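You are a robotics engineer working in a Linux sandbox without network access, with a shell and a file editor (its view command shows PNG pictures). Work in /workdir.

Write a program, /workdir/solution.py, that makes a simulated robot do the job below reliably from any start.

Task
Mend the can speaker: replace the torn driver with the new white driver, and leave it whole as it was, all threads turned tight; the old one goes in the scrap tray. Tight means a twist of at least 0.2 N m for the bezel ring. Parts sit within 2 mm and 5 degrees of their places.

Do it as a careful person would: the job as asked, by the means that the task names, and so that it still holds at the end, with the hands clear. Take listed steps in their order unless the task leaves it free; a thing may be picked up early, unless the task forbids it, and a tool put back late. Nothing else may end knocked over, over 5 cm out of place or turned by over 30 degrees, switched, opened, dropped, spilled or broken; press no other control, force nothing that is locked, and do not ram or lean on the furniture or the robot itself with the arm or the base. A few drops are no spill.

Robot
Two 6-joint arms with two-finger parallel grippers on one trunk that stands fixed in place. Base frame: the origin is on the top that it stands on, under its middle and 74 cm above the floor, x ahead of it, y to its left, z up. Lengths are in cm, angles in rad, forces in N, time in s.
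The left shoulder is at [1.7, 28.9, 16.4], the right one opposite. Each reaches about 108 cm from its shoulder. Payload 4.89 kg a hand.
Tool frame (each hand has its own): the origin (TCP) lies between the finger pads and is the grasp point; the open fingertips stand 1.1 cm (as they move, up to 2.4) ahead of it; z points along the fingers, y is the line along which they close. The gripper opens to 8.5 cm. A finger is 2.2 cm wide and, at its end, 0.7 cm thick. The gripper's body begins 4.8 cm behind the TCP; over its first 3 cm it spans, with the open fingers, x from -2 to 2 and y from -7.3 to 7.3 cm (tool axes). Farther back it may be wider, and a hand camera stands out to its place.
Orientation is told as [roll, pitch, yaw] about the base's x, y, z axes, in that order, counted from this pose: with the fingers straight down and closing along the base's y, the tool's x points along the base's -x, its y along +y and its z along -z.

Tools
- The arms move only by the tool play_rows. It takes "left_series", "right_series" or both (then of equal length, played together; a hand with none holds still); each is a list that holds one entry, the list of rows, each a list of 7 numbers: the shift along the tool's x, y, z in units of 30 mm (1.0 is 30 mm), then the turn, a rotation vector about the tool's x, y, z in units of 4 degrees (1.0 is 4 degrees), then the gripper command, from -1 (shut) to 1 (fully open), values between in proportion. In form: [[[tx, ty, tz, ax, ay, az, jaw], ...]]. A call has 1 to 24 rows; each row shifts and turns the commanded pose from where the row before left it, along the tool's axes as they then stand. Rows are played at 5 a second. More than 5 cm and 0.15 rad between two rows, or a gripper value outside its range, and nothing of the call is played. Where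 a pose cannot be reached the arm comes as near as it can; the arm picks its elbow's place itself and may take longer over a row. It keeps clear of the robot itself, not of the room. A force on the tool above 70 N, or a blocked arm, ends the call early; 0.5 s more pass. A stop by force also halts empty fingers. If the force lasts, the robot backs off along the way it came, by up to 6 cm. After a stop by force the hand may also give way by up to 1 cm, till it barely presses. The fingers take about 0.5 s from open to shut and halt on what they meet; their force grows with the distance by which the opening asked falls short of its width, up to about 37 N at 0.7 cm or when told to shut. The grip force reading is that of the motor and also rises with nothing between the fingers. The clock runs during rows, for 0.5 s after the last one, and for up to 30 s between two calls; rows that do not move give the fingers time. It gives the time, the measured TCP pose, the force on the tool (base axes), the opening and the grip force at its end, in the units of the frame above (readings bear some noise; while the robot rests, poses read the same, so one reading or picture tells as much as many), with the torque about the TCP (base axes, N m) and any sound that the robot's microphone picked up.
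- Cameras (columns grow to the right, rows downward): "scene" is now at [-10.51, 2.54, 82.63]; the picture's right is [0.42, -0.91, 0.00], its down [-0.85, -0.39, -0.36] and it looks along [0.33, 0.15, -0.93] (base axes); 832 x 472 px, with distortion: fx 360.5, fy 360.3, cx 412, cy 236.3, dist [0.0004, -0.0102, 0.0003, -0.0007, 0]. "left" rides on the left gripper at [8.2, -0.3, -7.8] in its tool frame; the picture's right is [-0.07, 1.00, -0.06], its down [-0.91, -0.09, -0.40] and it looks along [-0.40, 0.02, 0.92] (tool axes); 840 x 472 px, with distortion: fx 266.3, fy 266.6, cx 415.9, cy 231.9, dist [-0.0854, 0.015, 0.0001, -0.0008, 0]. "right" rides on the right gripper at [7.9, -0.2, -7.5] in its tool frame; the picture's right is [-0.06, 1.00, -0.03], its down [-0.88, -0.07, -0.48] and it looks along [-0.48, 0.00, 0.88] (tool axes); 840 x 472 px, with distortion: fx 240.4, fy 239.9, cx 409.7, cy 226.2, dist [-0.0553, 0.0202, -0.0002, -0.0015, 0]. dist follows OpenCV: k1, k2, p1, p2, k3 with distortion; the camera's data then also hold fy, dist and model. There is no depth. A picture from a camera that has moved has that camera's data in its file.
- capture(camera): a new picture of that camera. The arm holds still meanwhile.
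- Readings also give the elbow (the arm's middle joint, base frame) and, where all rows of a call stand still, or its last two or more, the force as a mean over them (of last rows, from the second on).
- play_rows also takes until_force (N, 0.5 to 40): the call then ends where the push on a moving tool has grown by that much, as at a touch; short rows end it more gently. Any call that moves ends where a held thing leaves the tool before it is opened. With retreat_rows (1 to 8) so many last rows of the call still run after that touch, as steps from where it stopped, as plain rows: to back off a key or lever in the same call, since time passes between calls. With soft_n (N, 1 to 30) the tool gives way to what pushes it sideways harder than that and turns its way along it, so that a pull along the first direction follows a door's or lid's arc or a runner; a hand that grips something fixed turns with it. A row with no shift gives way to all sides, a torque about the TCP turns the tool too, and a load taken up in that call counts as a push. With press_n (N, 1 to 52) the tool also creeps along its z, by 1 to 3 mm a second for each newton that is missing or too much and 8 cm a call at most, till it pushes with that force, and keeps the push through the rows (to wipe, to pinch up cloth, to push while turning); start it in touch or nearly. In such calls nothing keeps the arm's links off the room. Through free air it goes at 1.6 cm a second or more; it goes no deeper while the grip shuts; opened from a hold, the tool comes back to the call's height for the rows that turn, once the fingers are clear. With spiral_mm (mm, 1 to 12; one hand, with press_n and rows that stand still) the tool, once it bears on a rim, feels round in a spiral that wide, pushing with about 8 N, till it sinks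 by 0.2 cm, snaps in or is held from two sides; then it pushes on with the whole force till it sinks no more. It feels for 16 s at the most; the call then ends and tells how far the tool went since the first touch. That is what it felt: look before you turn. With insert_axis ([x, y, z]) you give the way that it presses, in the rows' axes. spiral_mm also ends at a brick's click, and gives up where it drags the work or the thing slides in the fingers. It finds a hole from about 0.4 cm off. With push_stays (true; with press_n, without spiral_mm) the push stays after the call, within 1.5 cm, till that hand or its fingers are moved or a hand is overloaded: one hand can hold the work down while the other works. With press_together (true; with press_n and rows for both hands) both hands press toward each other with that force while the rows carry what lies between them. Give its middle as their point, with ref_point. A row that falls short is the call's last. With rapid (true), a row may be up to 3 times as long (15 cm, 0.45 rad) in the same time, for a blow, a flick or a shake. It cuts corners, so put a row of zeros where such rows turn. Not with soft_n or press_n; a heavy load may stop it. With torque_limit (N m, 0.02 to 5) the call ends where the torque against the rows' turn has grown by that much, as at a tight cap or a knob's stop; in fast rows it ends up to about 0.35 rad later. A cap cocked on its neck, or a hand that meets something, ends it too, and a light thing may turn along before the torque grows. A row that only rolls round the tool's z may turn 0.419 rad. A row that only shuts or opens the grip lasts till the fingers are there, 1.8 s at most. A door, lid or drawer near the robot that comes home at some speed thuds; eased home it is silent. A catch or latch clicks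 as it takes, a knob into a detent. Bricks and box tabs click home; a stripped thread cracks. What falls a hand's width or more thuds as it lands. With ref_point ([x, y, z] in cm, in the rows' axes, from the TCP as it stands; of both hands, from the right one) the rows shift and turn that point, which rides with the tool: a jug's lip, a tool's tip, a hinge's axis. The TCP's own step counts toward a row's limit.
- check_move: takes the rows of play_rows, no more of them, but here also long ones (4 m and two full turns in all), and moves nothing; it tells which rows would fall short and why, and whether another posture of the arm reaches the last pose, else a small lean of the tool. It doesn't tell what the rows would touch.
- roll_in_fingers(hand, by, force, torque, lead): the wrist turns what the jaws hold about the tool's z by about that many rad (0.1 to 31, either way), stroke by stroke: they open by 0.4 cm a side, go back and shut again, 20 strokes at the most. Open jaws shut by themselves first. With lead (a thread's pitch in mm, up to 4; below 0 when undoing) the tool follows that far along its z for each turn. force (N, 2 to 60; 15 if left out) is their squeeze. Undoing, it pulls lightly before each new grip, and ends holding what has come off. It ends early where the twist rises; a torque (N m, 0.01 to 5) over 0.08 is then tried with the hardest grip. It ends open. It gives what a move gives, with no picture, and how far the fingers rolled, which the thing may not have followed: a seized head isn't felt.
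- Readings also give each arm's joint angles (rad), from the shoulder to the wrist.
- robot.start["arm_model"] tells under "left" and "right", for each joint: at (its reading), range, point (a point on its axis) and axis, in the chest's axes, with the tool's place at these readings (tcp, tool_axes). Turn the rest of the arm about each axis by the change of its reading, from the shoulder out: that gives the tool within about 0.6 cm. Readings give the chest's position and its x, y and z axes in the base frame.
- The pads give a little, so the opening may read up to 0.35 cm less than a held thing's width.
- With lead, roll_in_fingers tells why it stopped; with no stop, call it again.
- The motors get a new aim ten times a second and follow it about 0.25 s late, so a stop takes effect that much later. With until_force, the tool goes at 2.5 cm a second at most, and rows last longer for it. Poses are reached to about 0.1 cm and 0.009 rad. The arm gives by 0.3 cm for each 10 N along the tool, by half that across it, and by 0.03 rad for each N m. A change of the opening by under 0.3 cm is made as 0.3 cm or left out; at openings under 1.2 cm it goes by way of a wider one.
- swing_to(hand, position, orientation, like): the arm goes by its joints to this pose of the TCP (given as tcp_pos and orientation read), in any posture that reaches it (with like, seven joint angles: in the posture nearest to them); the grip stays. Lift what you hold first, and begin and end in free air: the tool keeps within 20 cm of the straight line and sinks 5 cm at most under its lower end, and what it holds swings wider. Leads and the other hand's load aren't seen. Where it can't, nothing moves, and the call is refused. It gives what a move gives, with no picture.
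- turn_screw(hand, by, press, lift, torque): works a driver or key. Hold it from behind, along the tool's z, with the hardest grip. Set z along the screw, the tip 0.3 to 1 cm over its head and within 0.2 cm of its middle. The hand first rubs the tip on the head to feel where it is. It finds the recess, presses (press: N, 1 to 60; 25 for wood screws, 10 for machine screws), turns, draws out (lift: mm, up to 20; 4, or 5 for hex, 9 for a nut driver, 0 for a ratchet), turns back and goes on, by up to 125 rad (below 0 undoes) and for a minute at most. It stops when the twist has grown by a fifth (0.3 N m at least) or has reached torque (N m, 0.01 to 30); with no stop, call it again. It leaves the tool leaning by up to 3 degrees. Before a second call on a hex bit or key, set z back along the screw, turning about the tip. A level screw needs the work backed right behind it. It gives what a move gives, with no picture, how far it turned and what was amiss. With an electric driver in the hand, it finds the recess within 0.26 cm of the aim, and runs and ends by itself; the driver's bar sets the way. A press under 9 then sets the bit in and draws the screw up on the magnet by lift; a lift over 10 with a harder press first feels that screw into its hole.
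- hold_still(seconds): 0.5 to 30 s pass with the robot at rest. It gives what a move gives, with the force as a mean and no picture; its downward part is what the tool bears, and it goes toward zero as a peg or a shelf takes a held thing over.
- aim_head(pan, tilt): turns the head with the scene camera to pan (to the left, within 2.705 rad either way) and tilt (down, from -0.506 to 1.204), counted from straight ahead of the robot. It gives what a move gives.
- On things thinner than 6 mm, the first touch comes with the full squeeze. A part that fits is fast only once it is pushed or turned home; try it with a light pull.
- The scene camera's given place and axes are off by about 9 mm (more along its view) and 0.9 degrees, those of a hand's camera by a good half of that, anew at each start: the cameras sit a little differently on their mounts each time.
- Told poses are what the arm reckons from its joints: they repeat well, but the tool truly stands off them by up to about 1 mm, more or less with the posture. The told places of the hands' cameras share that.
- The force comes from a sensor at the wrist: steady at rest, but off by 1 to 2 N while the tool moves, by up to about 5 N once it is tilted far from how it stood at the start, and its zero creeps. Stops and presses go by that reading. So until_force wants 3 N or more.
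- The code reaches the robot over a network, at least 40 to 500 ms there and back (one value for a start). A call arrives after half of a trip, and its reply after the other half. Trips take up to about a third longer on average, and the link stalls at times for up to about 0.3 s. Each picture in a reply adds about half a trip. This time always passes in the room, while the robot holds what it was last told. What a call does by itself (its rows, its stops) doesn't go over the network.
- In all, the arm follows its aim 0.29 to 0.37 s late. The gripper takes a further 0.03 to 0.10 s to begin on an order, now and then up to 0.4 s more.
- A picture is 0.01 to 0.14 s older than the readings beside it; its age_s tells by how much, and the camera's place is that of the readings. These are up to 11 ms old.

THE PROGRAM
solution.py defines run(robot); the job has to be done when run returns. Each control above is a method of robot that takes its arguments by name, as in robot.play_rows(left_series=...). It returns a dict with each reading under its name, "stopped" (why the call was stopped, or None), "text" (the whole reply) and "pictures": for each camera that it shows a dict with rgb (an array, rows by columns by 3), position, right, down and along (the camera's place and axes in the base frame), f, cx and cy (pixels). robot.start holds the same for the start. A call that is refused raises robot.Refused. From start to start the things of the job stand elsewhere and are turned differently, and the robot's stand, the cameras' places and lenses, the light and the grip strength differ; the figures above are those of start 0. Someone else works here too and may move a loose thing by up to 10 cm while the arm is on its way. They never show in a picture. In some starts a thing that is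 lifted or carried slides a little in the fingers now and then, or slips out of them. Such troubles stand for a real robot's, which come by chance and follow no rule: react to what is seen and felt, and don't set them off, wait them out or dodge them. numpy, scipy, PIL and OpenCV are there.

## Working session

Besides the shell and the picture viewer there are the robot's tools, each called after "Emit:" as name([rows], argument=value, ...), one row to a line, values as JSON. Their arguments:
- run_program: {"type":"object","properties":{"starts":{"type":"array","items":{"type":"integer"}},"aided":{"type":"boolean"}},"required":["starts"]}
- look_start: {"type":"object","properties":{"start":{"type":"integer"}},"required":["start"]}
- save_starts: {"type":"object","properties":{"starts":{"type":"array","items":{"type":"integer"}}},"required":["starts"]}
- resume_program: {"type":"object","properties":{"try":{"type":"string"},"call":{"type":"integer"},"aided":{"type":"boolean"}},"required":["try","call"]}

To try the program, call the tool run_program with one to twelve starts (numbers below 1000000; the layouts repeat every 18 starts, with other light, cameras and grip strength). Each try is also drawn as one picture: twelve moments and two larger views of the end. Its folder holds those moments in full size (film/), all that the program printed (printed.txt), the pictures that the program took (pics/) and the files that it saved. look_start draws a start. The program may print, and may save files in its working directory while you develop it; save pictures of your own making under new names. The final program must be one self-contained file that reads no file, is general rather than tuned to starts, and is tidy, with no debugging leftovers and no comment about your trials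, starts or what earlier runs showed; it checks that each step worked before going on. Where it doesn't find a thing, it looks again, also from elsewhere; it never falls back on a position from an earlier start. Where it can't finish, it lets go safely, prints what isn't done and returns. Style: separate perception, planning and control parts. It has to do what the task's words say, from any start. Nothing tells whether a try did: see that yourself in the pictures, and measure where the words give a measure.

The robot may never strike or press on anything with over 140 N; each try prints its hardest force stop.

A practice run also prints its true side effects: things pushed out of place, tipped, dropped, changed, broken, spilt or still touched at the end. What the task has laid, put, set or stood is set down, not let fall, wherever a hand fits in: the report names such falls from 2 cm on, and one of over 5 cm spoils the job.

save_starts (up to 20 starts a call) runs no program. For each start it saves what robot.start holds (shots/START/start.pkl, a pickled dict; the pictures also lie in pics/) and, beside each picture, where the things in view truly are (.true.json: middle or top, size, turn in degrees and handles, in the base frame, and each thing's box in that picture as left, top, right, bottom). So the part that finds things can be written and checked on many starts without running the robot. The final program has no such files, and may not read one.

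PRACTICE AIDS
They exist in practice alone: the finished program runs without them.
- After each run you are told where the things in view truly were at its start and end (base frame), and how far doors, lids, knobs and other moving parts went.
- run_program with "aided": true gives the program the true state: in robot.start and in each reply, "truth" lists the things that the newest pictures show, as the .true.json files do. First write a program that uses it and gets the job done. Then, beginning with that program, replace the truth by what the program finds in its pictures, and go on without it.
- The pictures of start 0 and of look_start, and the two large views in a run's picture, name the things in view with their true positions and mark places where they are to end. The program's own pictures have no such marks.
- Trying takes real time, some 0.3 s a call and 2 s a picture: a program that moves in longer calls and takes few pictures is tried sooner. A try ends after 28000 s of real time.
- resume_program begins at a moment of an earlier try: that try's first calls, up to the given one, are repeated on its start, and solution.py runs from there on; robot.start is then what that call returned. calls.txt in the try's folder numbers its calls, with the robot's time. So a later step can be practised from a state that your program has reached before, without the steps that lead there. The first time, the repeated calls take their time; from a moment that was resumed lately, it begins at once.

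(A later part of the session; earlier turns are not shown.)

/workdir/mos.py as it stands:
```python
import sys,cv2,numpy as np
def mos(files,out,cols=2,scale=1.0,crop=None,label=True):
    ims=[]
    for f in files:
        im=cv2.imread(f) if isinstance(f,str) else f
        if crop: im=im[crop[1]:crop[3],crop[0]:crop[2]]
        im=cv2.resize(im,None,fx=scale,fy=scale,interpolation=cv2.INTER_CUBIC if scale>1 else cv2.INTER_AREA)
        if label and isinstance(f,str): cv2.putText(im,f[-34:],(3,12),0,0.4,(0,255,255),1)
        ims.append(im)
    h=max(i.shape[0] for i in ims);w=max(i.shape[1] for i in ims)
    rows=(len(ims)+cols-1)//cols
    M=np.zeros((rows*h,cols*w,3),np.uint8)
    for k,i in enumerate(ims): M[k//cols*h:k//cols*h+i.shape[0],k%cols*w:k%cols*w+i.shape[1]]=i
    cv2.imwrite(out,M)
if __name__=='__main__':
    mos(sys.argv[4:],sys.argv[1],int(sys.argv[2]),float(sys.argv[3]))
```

View /workdir/tmp/a.png

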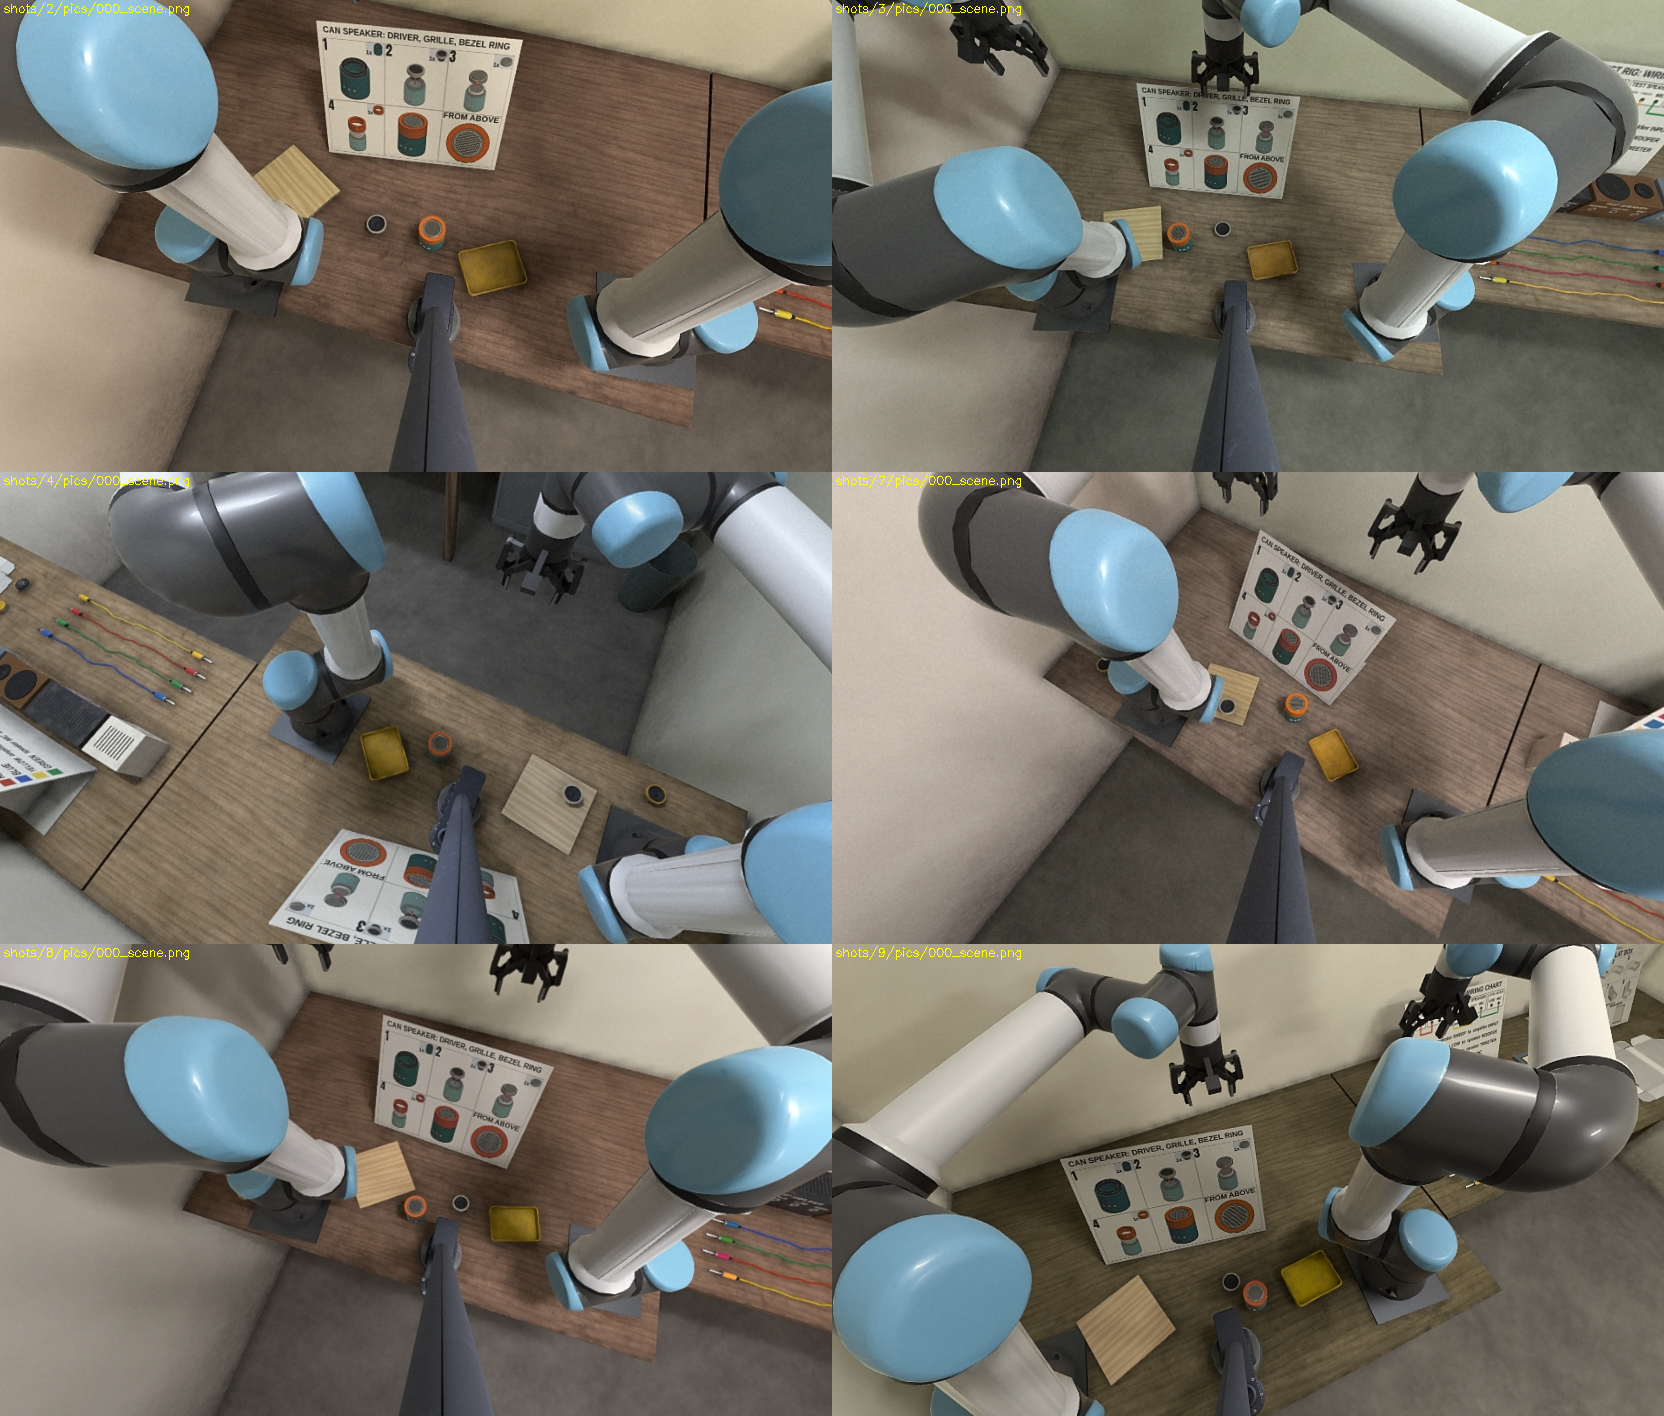

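View /workdir/tmp/b.png

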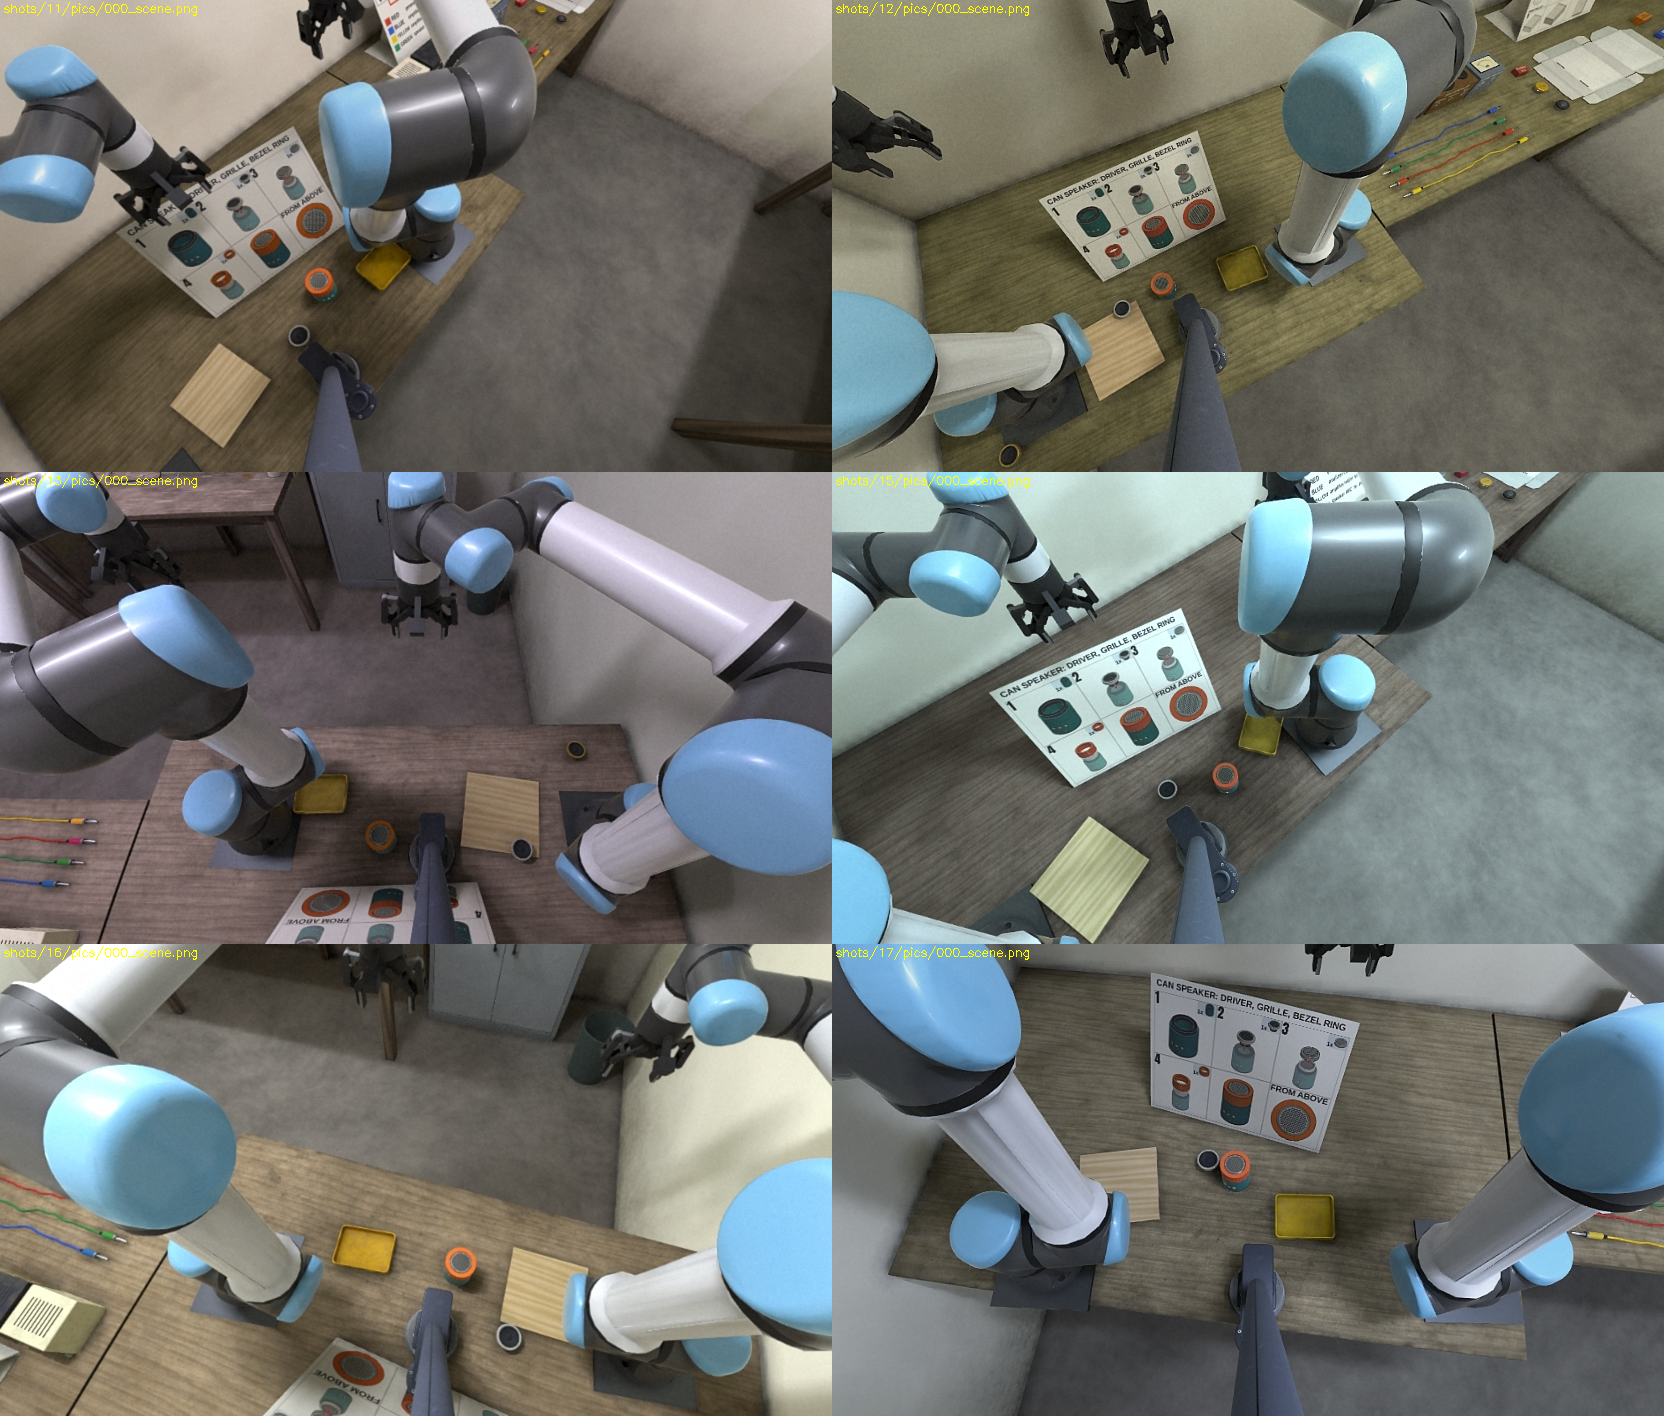

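```bash
cd /workdir; python3 -c "
from mos import *
mos(['shots/17/pics/000_scene.png'],'tmp/a.png',1,5,(300,20,550,270))
mos(['shots/%d/pics/000_%s.png'%(i,c) for i in (2,3,11) for c in ('left','right')],'tmp/b.png',2,1)
"
python3 -c "
import pickle
for i in range(18):
    d=pickle.load(open('/workdir/shots/%d/start.pkl'%i,'rb'))
    print(i,d['left_tcp_pos'],d['right_tcp_pos'],d['left_orientation'],d['head pan, tilt'],d['pictures']['scene']['position'],d['arm_model']['left']['point'][0],d['arm_model']['right']['point'][0],d['chest position'],[ (round(d['pictures'][c]['f']),d['pictures'][c]['rgb'].shape) for c in ('scene','left','right')])
"
```

```text
0 [54.87, 11.76, 29.36] [63.45, -45.01, 26.89] [0.0, 0.0, 0.0] [0.435, 1.201] [-10.51   2.54  82.63] [6.0, 42.0, 0.0] [6.0, -42.0, 0.0] [-0.0, 0.01, 16.39] [(360, (472, 832, 3)), (266, (472, 840, 3)), (240, (472, 840, 3))]
1 [55.51, 7.8, 30.48] [60.59, -38.01, 29.08] [0.0, 0.0, -0.002] [0.216, 1.203] [-10.12   1.3   82.61] [6.0, 42.0, 0.0] [6.0, -42.0, 0.0] [-0.01, -0.0, 16.41] [(300, (472, 832, 3)), (274, (472, 840, 3)), (276, (472, 840, 3))]
2 [53.81, 28.62, 25.67] [54.72, -12.4, 33.37] [-0.002, 0.0, 0.0] [0.166, 1.251] [-10.48   0.92  82.33] [6.0, 42.0, 0.0] [6.0, -42.0, 0.0] [0.0, 0.01, 16.4] [(395, (472, 832, 3)), (305, (472, 840, 3)), (277, (472, 840, 3))]
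3 [44.88, 45.62, 35.72] [47.35, 3.42, 28.72] [0.0, 0.0, 0.0] [0.028, 1.189] [-9.86  0.17 82.69] [6.0, 42.0, 0.0] [6.0, -42.0, 0.0] [0.02, 0.0, 16.39] [(314, (472, 832, 3)), (315, (472, 840, 3)), (250, (472, 840, 3))]
4 [42.1, 65.0, 29.92] [38.58, 4.45, 31.24] [0.0, 0.0, 0.0] [0.442, 1.19] [-10.45   2.63  82.69] [6.0, 42.0, 0.0] [6.0, -42.0, 0.0] [0.0, 0.0, 16.41] [(341, (472, 832, 3)), (268, (472, 840, 3)), (266, (472, 840, 3))]
5 [50.41, 37.63, 35.32] [65.35, -28.2, 27.23] [0.0, -0.002, 0.0] [0.321, 1.251] [-10.69   1.76  82.33] [6.0, 42.0, 0.0] [6.0, -42.0, 0.0] [0.01, 0.01, 16.42] [(318, (472, 832, 3)), (272, (472, 840, 3)), (266, (472, 840, 3))]
6 [53.49, 55.52, 35.59] [55.85, -5.25, 34.27] [0.0, 0.0, 0.0] [0.188, 1.08] [-9.08  1.33 83.41] [6.0, 42.0, 0.0] [6.0, -42.0, 0.0] [0.02, 0.0, 16.39] [(392, (472, 832, 3)), (248, (472, 840, 3)), (303, (472, 840, 3))]
7 [50.71, 35.65, 32.08] [47.44, -0.81, 34.51] [0.0, 0.0, 0.0] [0.468, 1.253] [-11.02   2.51  82.32] [6.0, 42.0, 0.0] [6.0, -42.0, 0.0] [0.0, 0.01, 16.4] [(297, (472, 832, 3)), (283, (472, 840, 3)), (282, (472, 840, 3))]
8 [48.0, 40.46, 35.83] [55.93, -4.61, 30.87] [0.0, -0.002, -0.002] [0.211, 1.253] [-10.53   1.17  82.32] [6.0, 42.0, 0.0] [6.0, -42.0, 0.0] [-0.0, -0.01, 16.39] [(308, (472, 832, 3)), (292, (472, 840, 3)), (259, (472, 840, 3))]
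9 [46.6, -9.03, 31.83] [46.51, -60.62, 35.11] [0.0, 0.0, 0.0] [-0.309, 0.99] [-8.64 -2.35 84.07] [6.0, 42.0, 0.0] [6.0, -42.0, 0.0] [0.01, 0.02, 16.39] [(333, (472, 832, 3)), (277, (472, 840, 3)), (260, (472, 840, 3))]
10 [60.62, 40.96, 32.24] [55.44, -8.5, 27.32] [0.0, -0.002, 0.0] [-0.07, 1.251] [-10.4   -0.38  82.33] [6.0, 42.0, 0.0] [6.0, -42.0, 0.0] [0.01, 0.0, 16.39] [(350, (472, 832, 3)), (244, (472, 840, 3)), (263, (472, 840, 3))]
11 [38.51, -5.13, 30.14] [43.57, -51.13, 35.61] [0.0, 0.0, 0.003] [-0.869, 1.14] [-11.76  -5.03  83.01] [6.0, 42.0, 0.0] [6.0, -42.0, 0.0] [-0.01, 0.0, 16.4] [(331, (472, 832, 3)), (282, (472, 840, 3)), (220, (472, 840, 3))]
12 [51.14, 35.24, 32.86] [53.81, -15.72, 33.14] [0.0, -0.002, -0.002] [-0.501, 1.201] [-10.69  -2.91  82.62] [6.0, 42.0, 0.0] [6.0, -42.0, 0.0] [-0.0, -0.0, 16.42] [(305, (472, 832, 3)), (258, (472, 840, 3)), (284, (472, 840, 3))]
13 [47.5, 60.29, 35.58] [38.64, 3.45, 32.6] [-0.002, 0.0, 0.0] [0.024, 1.059] [-8.79  0.18 83.56] [6.0, 42.0, 0.0] [6.0, -42.0, 0.0] [-0.0, -0.02, 16.4] [(334, (472, 832, 3)), (362, (472, 840, 3)), (268, (472, 840, 3))]
14 [64.13, 19.24, 29.24] [63.78, -35.46, 33.35] [0.0, 0.0, 0.0] [0.061, 1.218] [-10.11   0.36  82.52] [6.0, 42.0, 0.0] [6.0, -42.0, 0.0] [0.02, -0.02, 16.41] [(372, (472, 832, 3)), (272, (472, 840, 3)), (240, (472, 840, 3))]
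15 [47.34, -3.23, 25.93] [44.8, -55.51, 25.27] [0.002, 0.0, 0.0] [-0.632, 1.115] [-10.54  -4.    83.17] [6.0, 42.0, 0.0] [6.0, -42.0, 0.0] [0.01, 0.0, 16.39] [(349, (472, 832, 3)), (290, (472, 840, 3)), (258, (472, 840, 3))]
16 [53.13, 18.06, 35.91] [52.87, -31.25, 26.21] [0.0, 0.0, 0.0] [0.185, 1.093] [-9.17  1.28 83.32] [6.0, 42.0, 0.0] [6.0, -42.0, 0.0] [-0.0, 0.0, 16.4] [(375, (472, 832, 3)), (238, (472, 840, 3)), (301, (472, 840, 3))]
17 [63.44, 34.67, 32.7] [54.38, -13.74, 27.35] [0.0, 0.0, 0.0] [0.042, 1.21] [-10.03   0.25  82.57] [6.0, 42.0, 0.0] [6.0, -42.0, 0.0] [-0.01, 0.02, 16.4] [(412, (472, 832, 3)), (277, (472, 840, 3)), (332, (472, 840, 3))]
```

View /workdir/tmp/a.png

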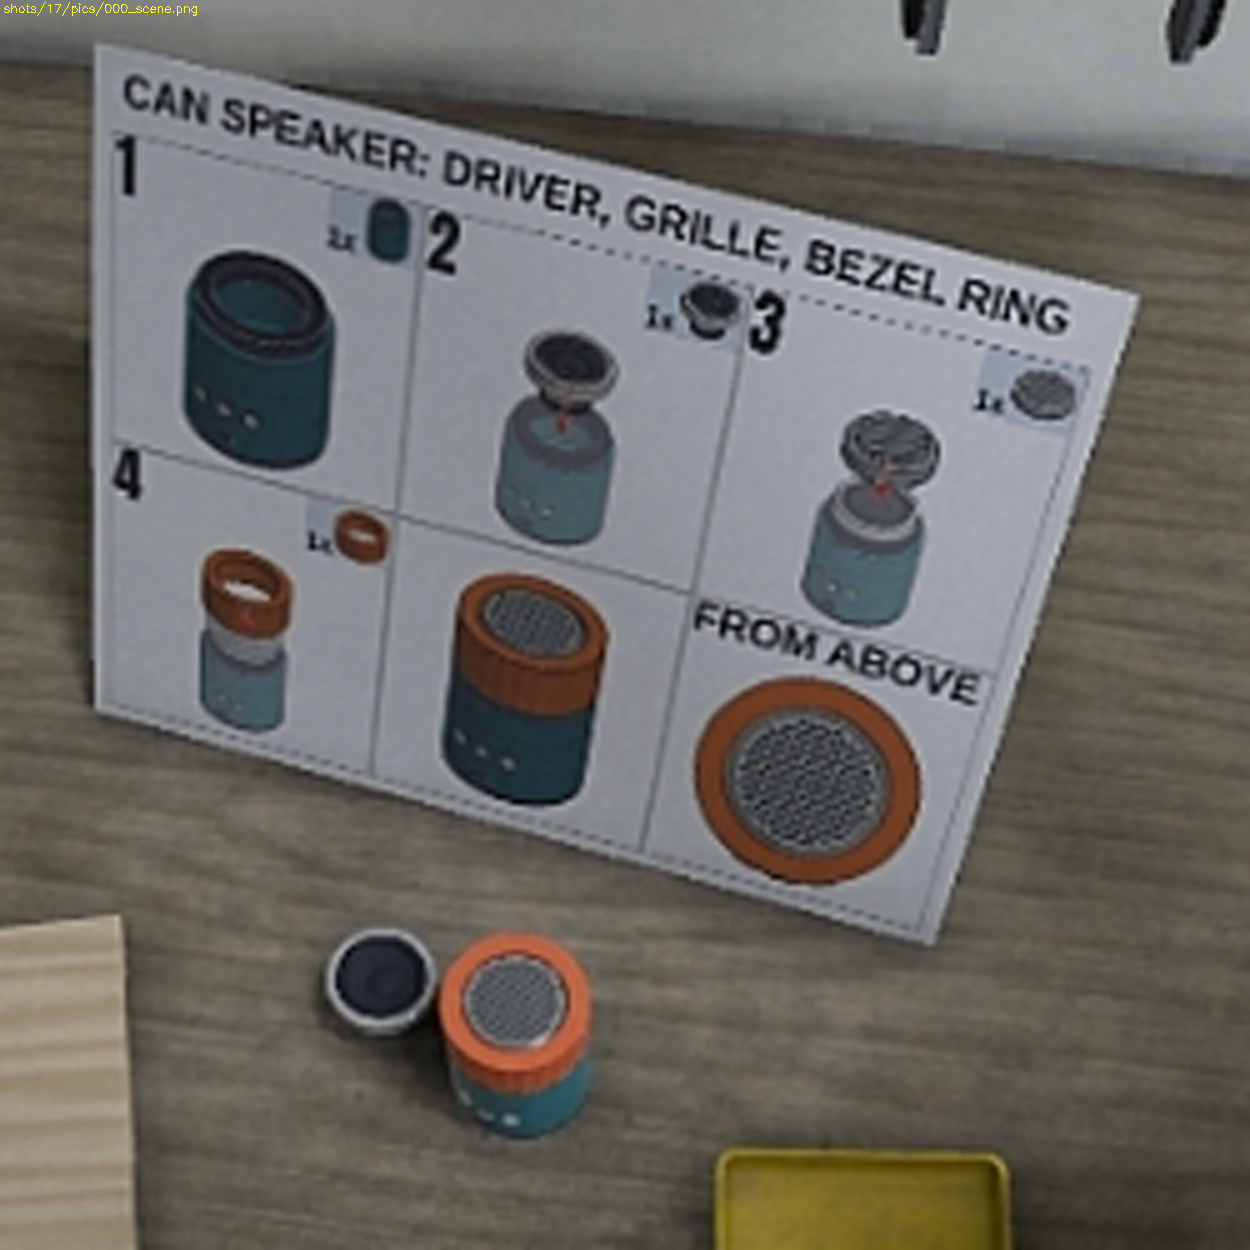

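View /workdir/tmp/b.png

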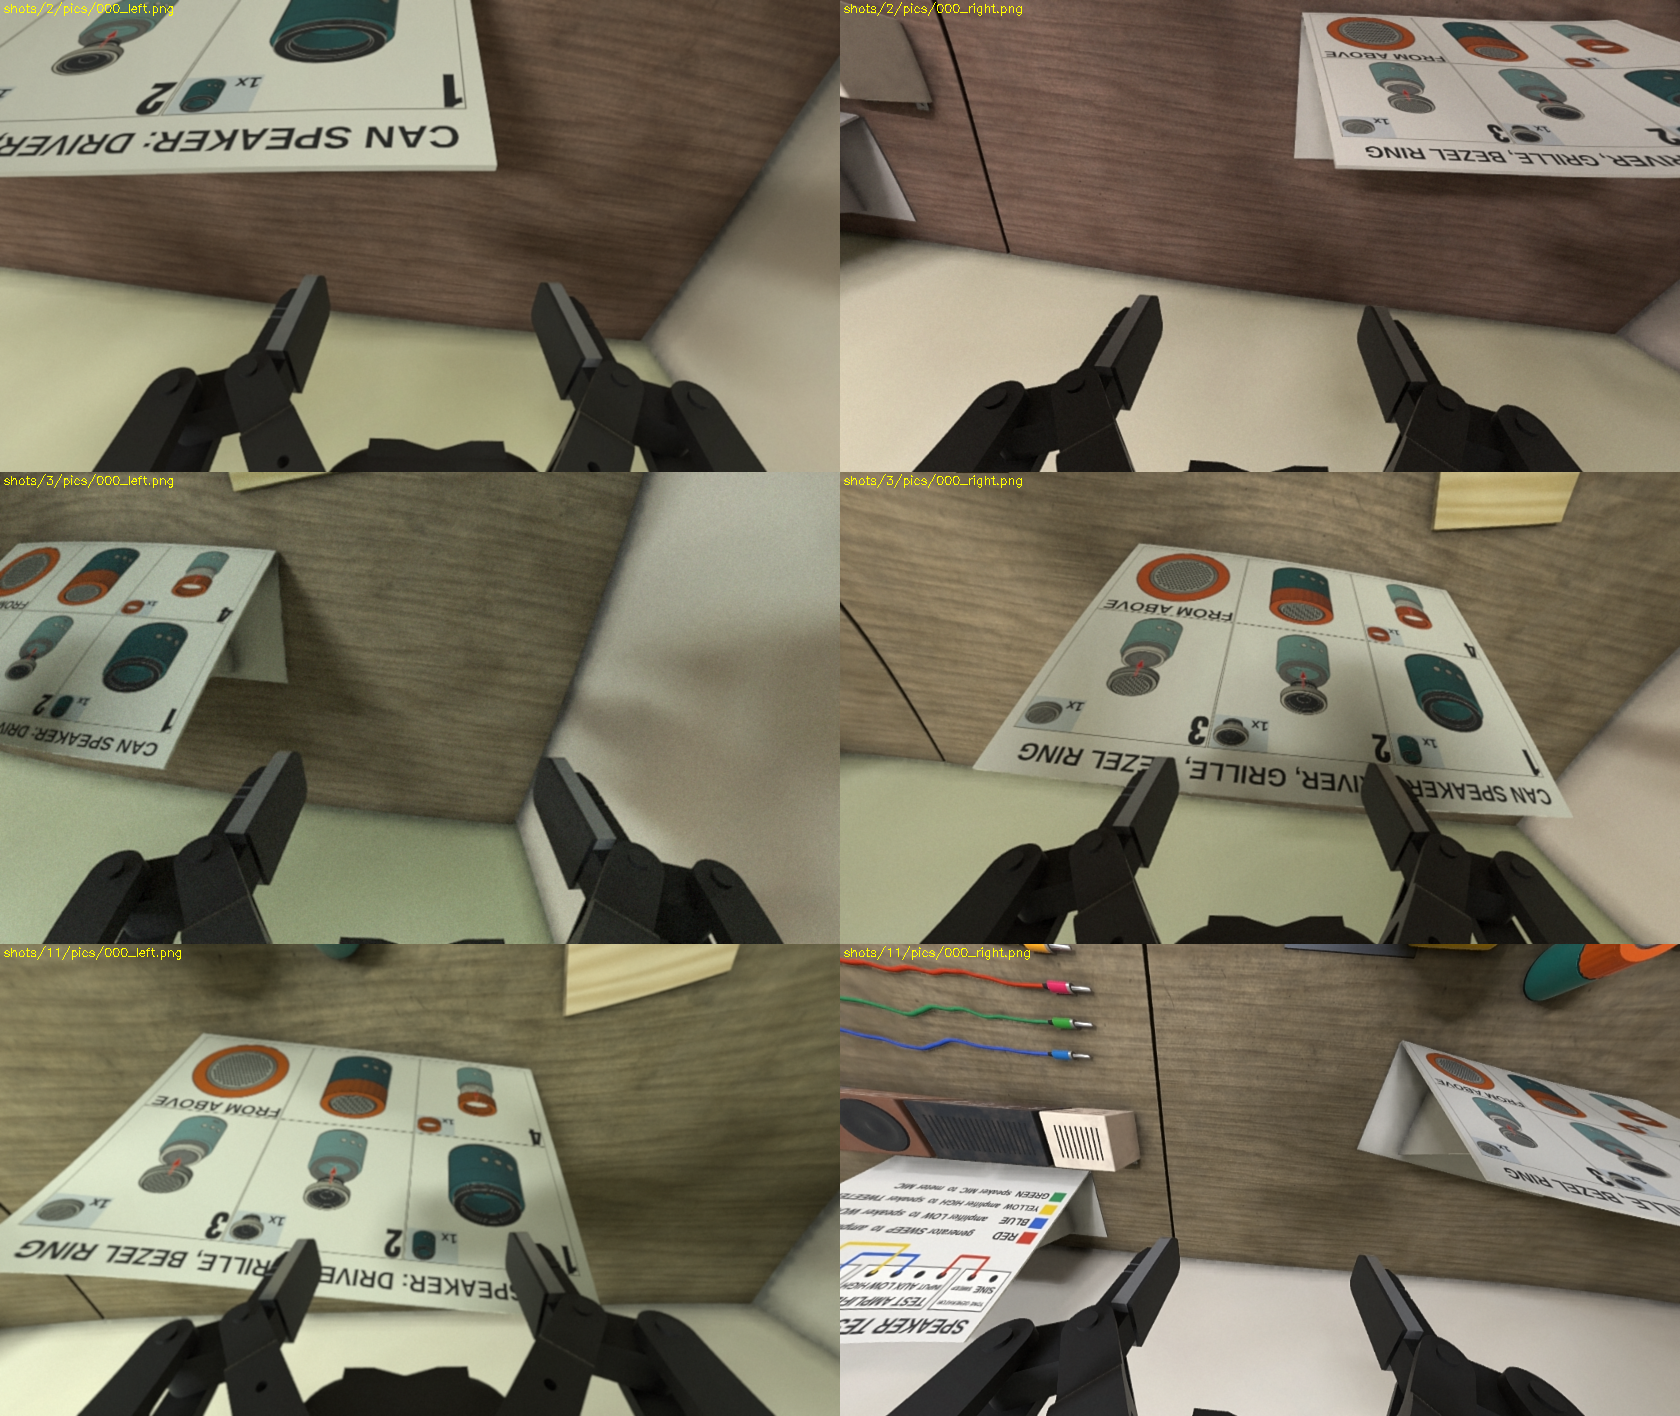

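```bash
cd /workdir; cat > lib0.py <<'E'
import numpy as np, cv2, pickle
from scipy.spatial.transform import Rotation as Rot
np.set_printoptions(precision=3,suppress=True,linewidth=160)
DOWN=np.diag([-1.,1.,-1.])
def rz(a): return Rot.from_rotvec([0,0,a]).as_matrix()
def ry(a): return Rot.from_rotvec([0,a,0]).as_matrix()
def rx(a): return Rot.from_rotvec([a,0,0]).as_matrix()
def R_of(o): return Rot.from_euler('xyz',o).as_matrix()@DOWN
class B:
    def __init__(s,robot):
        s.r=robot; s.last=robot.start; s.jaw={h:(1. if robot.start[h+'_gripper_width']>8 else -1.) for h in('left','right')}
    def pose(s,h): return np.array(s.last[h+'_tcp_pos']),R_of(s.last[h+'_orientation'])
    def upd(s,r):
        s.last={**s.last,**r}; return r
    def rows(s,h,p1,R1=None,step=4.,astep=.13,p0=None,R0=None):
        if p0 is None: p0,R0=s.pose(h)
        if R1 is None: R1=R0
        p1=np.array(p1,float)
        w=Rot.from_matrix(R0.T@R1).as_rotvec()
        n=int(max(1,np.ceil(np.linalg.norm(p1-p0)/step),np.ceil(np.linalg.norm(w)/astep)))
        out=[]
        for i in range(n):
            R=R0@Rot.from_rotvec(w*i/n).as_matrix()
            out.append([*map(float,R.T@(p1-p0)/n/3),*map(float,np.degrees(w/n)/4),float(s.jaw[h])])
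        return out
    def play(s,h,rows,**k):
        for i in range(0,len(rows),24):
            r=s.upd(s.r.play_rows(**{h+'_series':[rows[i:i+24]]},**k))
            if r['stopped']: print('STOP',h,r['stopped']); break
        return r
    def move(s,h,p,R=None,step=4.,astep=.13,**k):
        r=s.play(h,s.rows(h,p,R,step,astep),**k)
        s.show(h,'move %s'%np.array(p)); return r
    def show(s,h,t=''):
        L=s.last
        print(t,h,'t',L['t'],L[h+'_tcp_pos'],L[h+'_orientation'],'F',L[h+'_force'],'M',L[h+'_moment'],'w',L[h+'_gripper_width'],L[h+'_grip_force'],'q',L[h+'_joint angles'])
    def grip(s,h,w,n=1):
        s.jaw[h]=float(np.clip(w/8.5*2-1,-1,1)); r=s.play(h,[[0,0,0,0,0,0,s.jaw[h]]]*n); s.show(h,'grip %.2f'%w); return r
    def cap(s,c):
        r=s.r.capture(camera=c); s.upd(r); return r
    def truth(s,n):
        t=s.last['truth']
        t=t['things'] if isinstance(t,dict) else t
        for x in t:
            if x['name']==n: return x
E
cat lib0.py > solution.py; cat >> solution.py <<'E'
def run(robot):
    b=B(robot)
    print(robot.start.get('truth'))
    print([a for a in dir(robot) if not a.startswith('_')])
    r=b.move('left',[35,15,30],rz(-1.2)@DOWN)
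    print(r['text']); print(r.keys(), r['pictures'].keys())
    b.move('right',[35,-15,25],rz(1.2)@DOWN)
    r=b.cap('scene'); print(r['text'],r.keys())
    b.move('left',[30,8,22],rz(-2.6)@DOWN)
    b.cap('left')
    b.move('left',[30,8,22],rz(-2.6)@ry(-0.7)@DOWN)
    b.cap('left')
    b.move('left',[35,5,25],rz(-1.57)@ry(-1.2)@DOWN)
    b.cap('left')
    b.move('right',[35,-15,25],rz(0)@DOWN)
    b.cap('left')
    b.move('right',[35,-15,25],rz(1.57)@DOWN)
    b.cap('left')
    b.move('right',[35,-15,25],rz(3.14)@DOWN)
    b.cap('left')
    b.move('left',[30,20,22],rz(-1.57)@DOWN)
    b.move('right',[14,-2,15],rz(3.14)@DOWN)
    b.cap('right')
    b.move('right',[12.6,-.5,11],rz(3.14)@DOWN)
    b.cap('right')
    for tgt in ([-10,0,11],[-10,-10,11],[12,-40,11],[-10,10,11]):
        r=robot.check_move(right_series=[b.rows('right',tgt,step=2)])
        print(tgt,r['text'],{k:v for k,v in r.items() if k!='text'})
    b.move('right',[8,-14,20],rz(1.9)@ry(-.5)@DOWN)
    b.cap('right')
    b.cap('scene')
E
```

```text
(no output)
```

Emit:
run_program(starts=[0], aided=true)

```text
start 0: the program ran to its end; ended at 33 s after 27 calls; force stops 0; side effects: none; picture: runs/003_start0/film.png
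truly, at the start (base frame, cm): can speaker middle [12.6, -0.5, 2.9], turned 111.0 degrees; white driver middle [3.9, -26.5, 2.2], turned 177.0 degrees; domed grille middle [12.7, -0.5, 6.9], turned 111.0 degrees; bezel ring middle [12.6, -0.5, 6.3], turned 111.0 degrees; scrap top [4.7, 19.8, 0.4], turned 97.0 degrees; full-range driver middle [27.1, -42.6, 1.3], turned 61.0 degrees
truly, at the end (base frame, cm): can speaker middle [12.6, -0.5, 2.9], turned 111.0 degrees; white driver middle [3.9, -26.5, 2.2], turned 177.0 degrees; domed grille middle [12.7, -0.5, 6.9], turned 111.0 degrees; bezel ring middle [12.6, -0.5, 6.3], turned 111.0 degrees; scrap top [4.7, 19.8, 0.4], turned 97.0 degrees; spares board middle [11.7, -22.9, 0.4], turned 78.0 degrees; leaflet middle [-19.0, -4.7, 12.5], turned 92.0 degrees; scrap tray middle [4.7, 19.8, 0.9], turned 97.0 degrees; full-range driver middle [27.1, -42.6, 1.3], turned 61.0 degrees
: 'domed grille', 'centre': [12.7, -0.5, 6.9], 'size': [4.9, 4.9, 1.4], 'yaw': 111.0, 'tilt': 0, 'foot_top_z': [6.3, 7.6]}, {'name': 'bezel ring', 'centre': [12.6, -0.5, 6.3], 'size': [5.6, 5.6, 2.5], 'yaw': 111.0, 'tilt': 0, 'foot_top_z': [5.1, 7.6]}, {'name': 'scrap', 'top': [4.7, 19.8, 0.4], 'size': [11.6, 8.8], 'yaw': 97.0}, {'name': 'scrap tray', 'centre': [4.7, 19.8, 0.9], 'size': [12.1, 9.4, 1.9], 'yaw': 97.0, 'tilt': 0, 'foot_top_z': [0.0, 1.9]}, {'name': 'spares board', 'centre': [11.7, -22.9, 0.4], 'size': [17.7, 17.7, 0.9], 'yaw': 78.0, 'tilt': 0, 'foot_top_z': [0.0, 0.9]}, {'name': 'leaflet', 'centre': [-19.0, -4.7, 12.5], 'size': [39.8, 18.2, 25.1], 'yaw': 92.0, 'tilt': 0, 'foot_top_z': [0.0, 25.1]}], 'pictures': {}}
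[-10, 10, 11] right hand would fall short: row 6, 7, 8, 9, 10, 11, 12, 13 (row 6: the arm would meet the robot's body; short by 1.3 cm and 0.0 rad; no clear posture reaches the last pose from here; it does with the tool turned by [-0.367, 0.367, 0.0] rad about the base axes) {'stopped': None, 'right hand would fall short': "row 6, 7, 8, 9, 10, 11, 12, 13 (row 6: the arm would meet the robot's body; short by 1.3 cm and 0.0 rad; no clear posture reaches the last pose from here; it does with the tool turned by [-0.367, 0.367, 0.0] rad about the base axes)", 'truth': [{'name': 'can speaker', 'centre': [12.6, -0.5, 2.9], 'size': [5.6, 5.6, 5.8], 'yaw': 111.0, 'tilt': 0, 'foot_top_z': [0.0, 5.8]}, {'name': 'white driver', 'centre': [3.9, -26.5, 2.2], 'size': [4.4, 4.4, 2.6], 'yaw': 177.0, 'tilt': 0, 'foot_top_z': [0.9, 3.5]}, {'name': 'domed grille', 'centre': [12.7, -0.5, 6.9], 'size': [4.9, 4.9, 1.4], 'yaw': 111.0, 'tilt': 0, 'foot_top_z': [6.3, 7.6]}, {'name': 'bezel ring', 'centre': [12.6, -0.5, 6.3], 'size': [5.6, 5.6, 2.5], 'yaw': 111.0, 'tilt': 0, 'foot_top_z': [5.1, 7.6]}, {'name': 'scrap', 'top': [4.7, 19.8, 0.4], 'size': [11.6, 8.8], 'yaw': 97.0}, {'name': 'scrap tray', 'centre': [4.7, 19.8, 0.9], 'size': [12.1, 9.4, 1.9], 'yaw': 97.0, 'tilt': 0, 'foot_top_z': [0.0, 1.9]}, {'name': 'spares board', 'centre': [11.7, -22.9, 0.4], 'size': [17.7, 17.7, 0.9], 'yaw': 78.0, 'tilt': 0, 'foot_top_z': [0.0, 0.9]}, {'name': 'leaflet', 'centre': [-19.0, -4.7, 12.5], 'size': [39.8, 18.2, 25.1], 'yaw': 92.0, 'tilt': 0, 'foot_top_z': [0.0, 25.1]}], 'pictures': {}}
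move [  8 -14  20] right t 32.8 [8.07, -13.96, 20.07] [0.001, -0.498, 1.895] F [0.2, 0.4, -0.2] M [-0.05, 0.06, 0.03] w 8.51 0.0 q [0.412, -1.051, 0.0, 2.534, 1.529, 1.075, -1.475]
```

```bash
cd /workdir; ls -R runs/003_start0 | head -80; cut -c1-330 runs/003_start0/printed.txt; cat runs/003_start0/calls.txt | cut -c1-200|head -8
```

```text
runs/003_start0:
calls.txt
film
film.png
pics
printed.txt
solution.py

runs/003_start0/film:
00_0s.png
01_6s.png
02_6s.png
03_6s.png
04_11s.png
05_16s.png
06_16s.png
07_23s.png
08_28s.png
09_33s.png
10_33s.png
11_33s.png

runs/003_start0/pics:
000_left.json
000_left.png
000_right.json
000_right.png
000_scene.json
000_scene.png
004_scene.json
004_scene.png
006_left.json
006_left.png
008_left.json
008_left.png
011_left.json
011_left.png
014_left.json
014_left.png
016_left.json
016_left.png
019_left.json
019_left.png
022_right.json
022_right.png
025_right.json
025_right.png
031_right.json
031_right.png
032_scene.json
032_scene.png
[{'name': 'can speaker', 'centre': [12.6, -0.5, 2.9], 'size': [5.6, 5.6, 5.8], 'yaw': 111.0, 'tilt': 0, 'foot_top_z': [0.0, 5.8]}, {'name': 'white driver', 'centre': [3.9, -26.5, 2.2], 'size': [4.4, 4.4, 2.6], 'yaw': 177.0, 'tilt': 0, 'foot_top_z': [0.9, 3.5]}, {'name': 'domed grille', 'centre': [12.7, -0.5, 6.9], 'size': [4.9, 
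['Refused', 'start']
move [35 15 30] left t 2.7 [35.01, 15.02, 29.96] [0.005, -0.002, -1.201] F [-0.5, 0.3, -0.7] M [-0.05, -0.07, 0.01] w 8.51 0.0 q [0.405, -0.284, 0.0, 1.934, 1.655, 1.574, -0.796]
t: 2.7
left_tcp_pos: [35.01, 15.02, 29.96]
left_orientation: [0.005, -0.002, -1.201]
left_force: [-0.5, 0.3, -0.7]
left_moment: [-0.05, -0.07, 0.01]
left_gripper_width: 8.51
left_grip_force: 0.0
left_joint angles: [0.405, -0.284, 0.0, 1.934, 1.655, 1.574, -0.796]
left_elbow: [-5.2, 46.09, 57.21]
right_tcp_pos: [63.44, -45.02, 26.87]
right_orientation: [0.0, 0.0, 0.002]
right_force: [0.1, 0.1, -0.2]
right_moment: [-0.01, 0.01, 0.0]
right_gripper_width: 8.51
right_grip_force: 0.1
right_joint angles: [-0.288, 0.175, 0.0, 1.581, 1.756, 1.571, -0.29]
right_elbow: [13.31, -43.39, 58.31]
left joints allow a turn about the tool's z of: [2.269, -3.84]
chest position: [-0.0, 0.01, 16.39]
chest axes: [[1.0, 0.0, 0.0], [0.0, 1.0, 0.0], [0.0, 0.0, 1.0]]
head pan, tilt: [0.435, 1.201]
dict_keys(['stopped', 'text', 't', 'left_tcp_pos', 'left_orientation', 'left_force', 'left_moment', 'left_gripper_width', 'left_grip_force', 'left_joint angles', 'left_elbow', 'right_tcp_pos', 'right_orientation', 'right_force', 'right_moment', 'right_gripper_width', 'right_grip_force', 'right_joint angles', 'right_elbow', "left
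move [ 35 -15  25] right t 5.7 [34.98, -14.97, 25.02] [-0.002, -0.001, 1.199] F [0.2, 0.4, 0.1] M [-0.04, 0.02, 0.0] w 8.51 0.1 q [0.407, -0.264, 0.0, 2.046, 1.784, 1.571, -0.794]
taken dict_keys(['stopped', 'text', 'taken', 'truth', 'pictures'])
move [30  8 22] left t 8.7 [29.99, 8.03, 22.05] [0.002, -0.007, -2.601] F [-1.2, 0.0, 0.3] M [0.0, -0.15, 0.02] w 8.51 0.0 q [0.625, -0.19, 0.0, 2.068, 1.876, 1.564, -1.977]
move [30  8 22] left t 10.7 [29.95, 7.89, 22.03] [-0.005, -0.693, -2.592] F [-2.9, -0.6, -0.7] M [0.01, -0.23, 0.08] w 8.51 0.1 q [0.312, -0.051, 0.0, 1.972, 1.421, 1.068, -2.412]
move [35  5 25] left t 13.4 [34.95, 5.0, 25.01] [-0.014, -1.199, -1.562] F [-5.5, -2.6, 0.0] M [0.19, -0.26, 0.72] w 8.51 0.0 q [0.035, -0.264, 0.0, 2.506, 2.32, 0.374, -1.484]
move [ 35 -15  25] right t 16.2 [35.03, -15.0, 24.99] [-0.005, 0.0, 0.003] F [0.0, 0.3, -0.1] M [-0.03, 0.01, 0.03] w 8.51 0.1 q [0.408, -0.26, 0.0, 2.042, 1.782, 1.576, 0.405]
move [ 35 -15  25] right t 19.6 [35.01, -15.0, 24.97] [-0.004, 0.0, 1.573] F [0.0, 0.1, 0.3] M [-0.01, 0.0, 0.01] w 8.51 0.0 q [0.405, -0.264, 0.0, 2.047, 1.787, 1.571, -1.168]
move [ 35 -15  25] right t 23.1 [35.03, -14.97, 24.99] [-0.002, -0.002, 3.136] F [-0.1, 0.0, 0.3] M [0.01, -0.01, 0.01] w 8.51 0.1 q [0.403, -0.262, 0.0, 2.046, 1.784, 1.567, -2.731]
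move [30 20 22] left t 25.9 [30.01, 20.08, 22.01] [0.002, -0.004, -1.566] F [-0.8, -0.5, 0.2] M [0.05, -0.13, 0.01] w 8.51 0.1 q [0.312, -0.457, 0.0, 2.243, 1.787, 1.567, -1.255]
move [14 -2 15] right t 28.0 [13.84, -2.06, 15.06] [0.0, 0.002, -3.142] F [0.0, 0.6, 0.2] M [-0.07, 0.03, 0.01] w 8.51 0.0 q [1.042, -0.134, 0.0, 2.22, 2.086, 1.571, -2.101]
move [12.6 -0.5 11. ] right t 29.2 [12.64, -0.52, 10.94] [-0.002, -0.002, -3.14] F [-0.5, -0.4, 1.1] M [0.06, -0.06, 0.02] w 8.51 0.1 q [1.086, -0.033, 0.0, 2.255, 2.222, 1.569, -2.058]
[-10, 0, 11] right hand would fall short: row 5, 6, 7, 8, 9, 10, 11, 12 (row 5: the arm would meet the robot's body; short by 1.8 cm and 0.0 rad; no clear posture reaches the last pose from here; it does with the tool turned by [0.524, 0.0, 0.0] rad about the base axes) {'stopped': None, 'right hand would fall short': "row 5, 6,
[-10, -10, 11] right hand would fall short: row 6, 7, 8, 9, 10, 11, 12, 13 (row 6: the arm would meet the robot's body; short by 1.3 cm and 0.0 rad; another posture of the arm reaches the last pose) {'stopped': None, 'right hand would fall short': "row 6, 7, 8, 9, 10, 11, 12, 13 (row 6: the arm would meet the robot's body; short
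[12, -40, 11] right hand would fall short: row 12, 13, 14, 15, 16, 17, 18, 19, 20 (row 12: the arm would meet the robot's body; short by 0.4 cm and 0.0 rad; no clear posture reaches the last pose from here) {'stopped': None, 'right hand would fall short': "row 12, 13, 14, 15, 16, 17, 18, 19, 20 (row 12: the arm would meet the ro
[-10, 10, 11] right hand would fall short: row 6, 7, 8, 9, 10, 11, 12, 13 (row 6: the arm would meet the robot's body; short by 1.3 cm and 0.0 rad; no clear posture reaches the last pose from here; it does with the tool turned by [-0.367, 0.367, 0.0] rad about the base axes) {'stopped': None, 'right hand would fall short': "row 
move [  8 -14  20] right t 32.8 [8.07, -13.96, 20.07] [0.001, -0.498, 1.895] F [0.2, 0.4, -0.2] M [-0.05, 0.06, 0.03] w 8.51 0.0 q [0.412, -1.051, 0.0, 2.534, 1.529, 1.075, -1.475]
1 2.7 s play_rows
2 5.7 s play_rows
3 5.7 s capture
4 8.7 s play_rows
5 8.8 s capture
6 10.7 s play_rows
7 10.8 s capture
8 13.4 s play_rows
```

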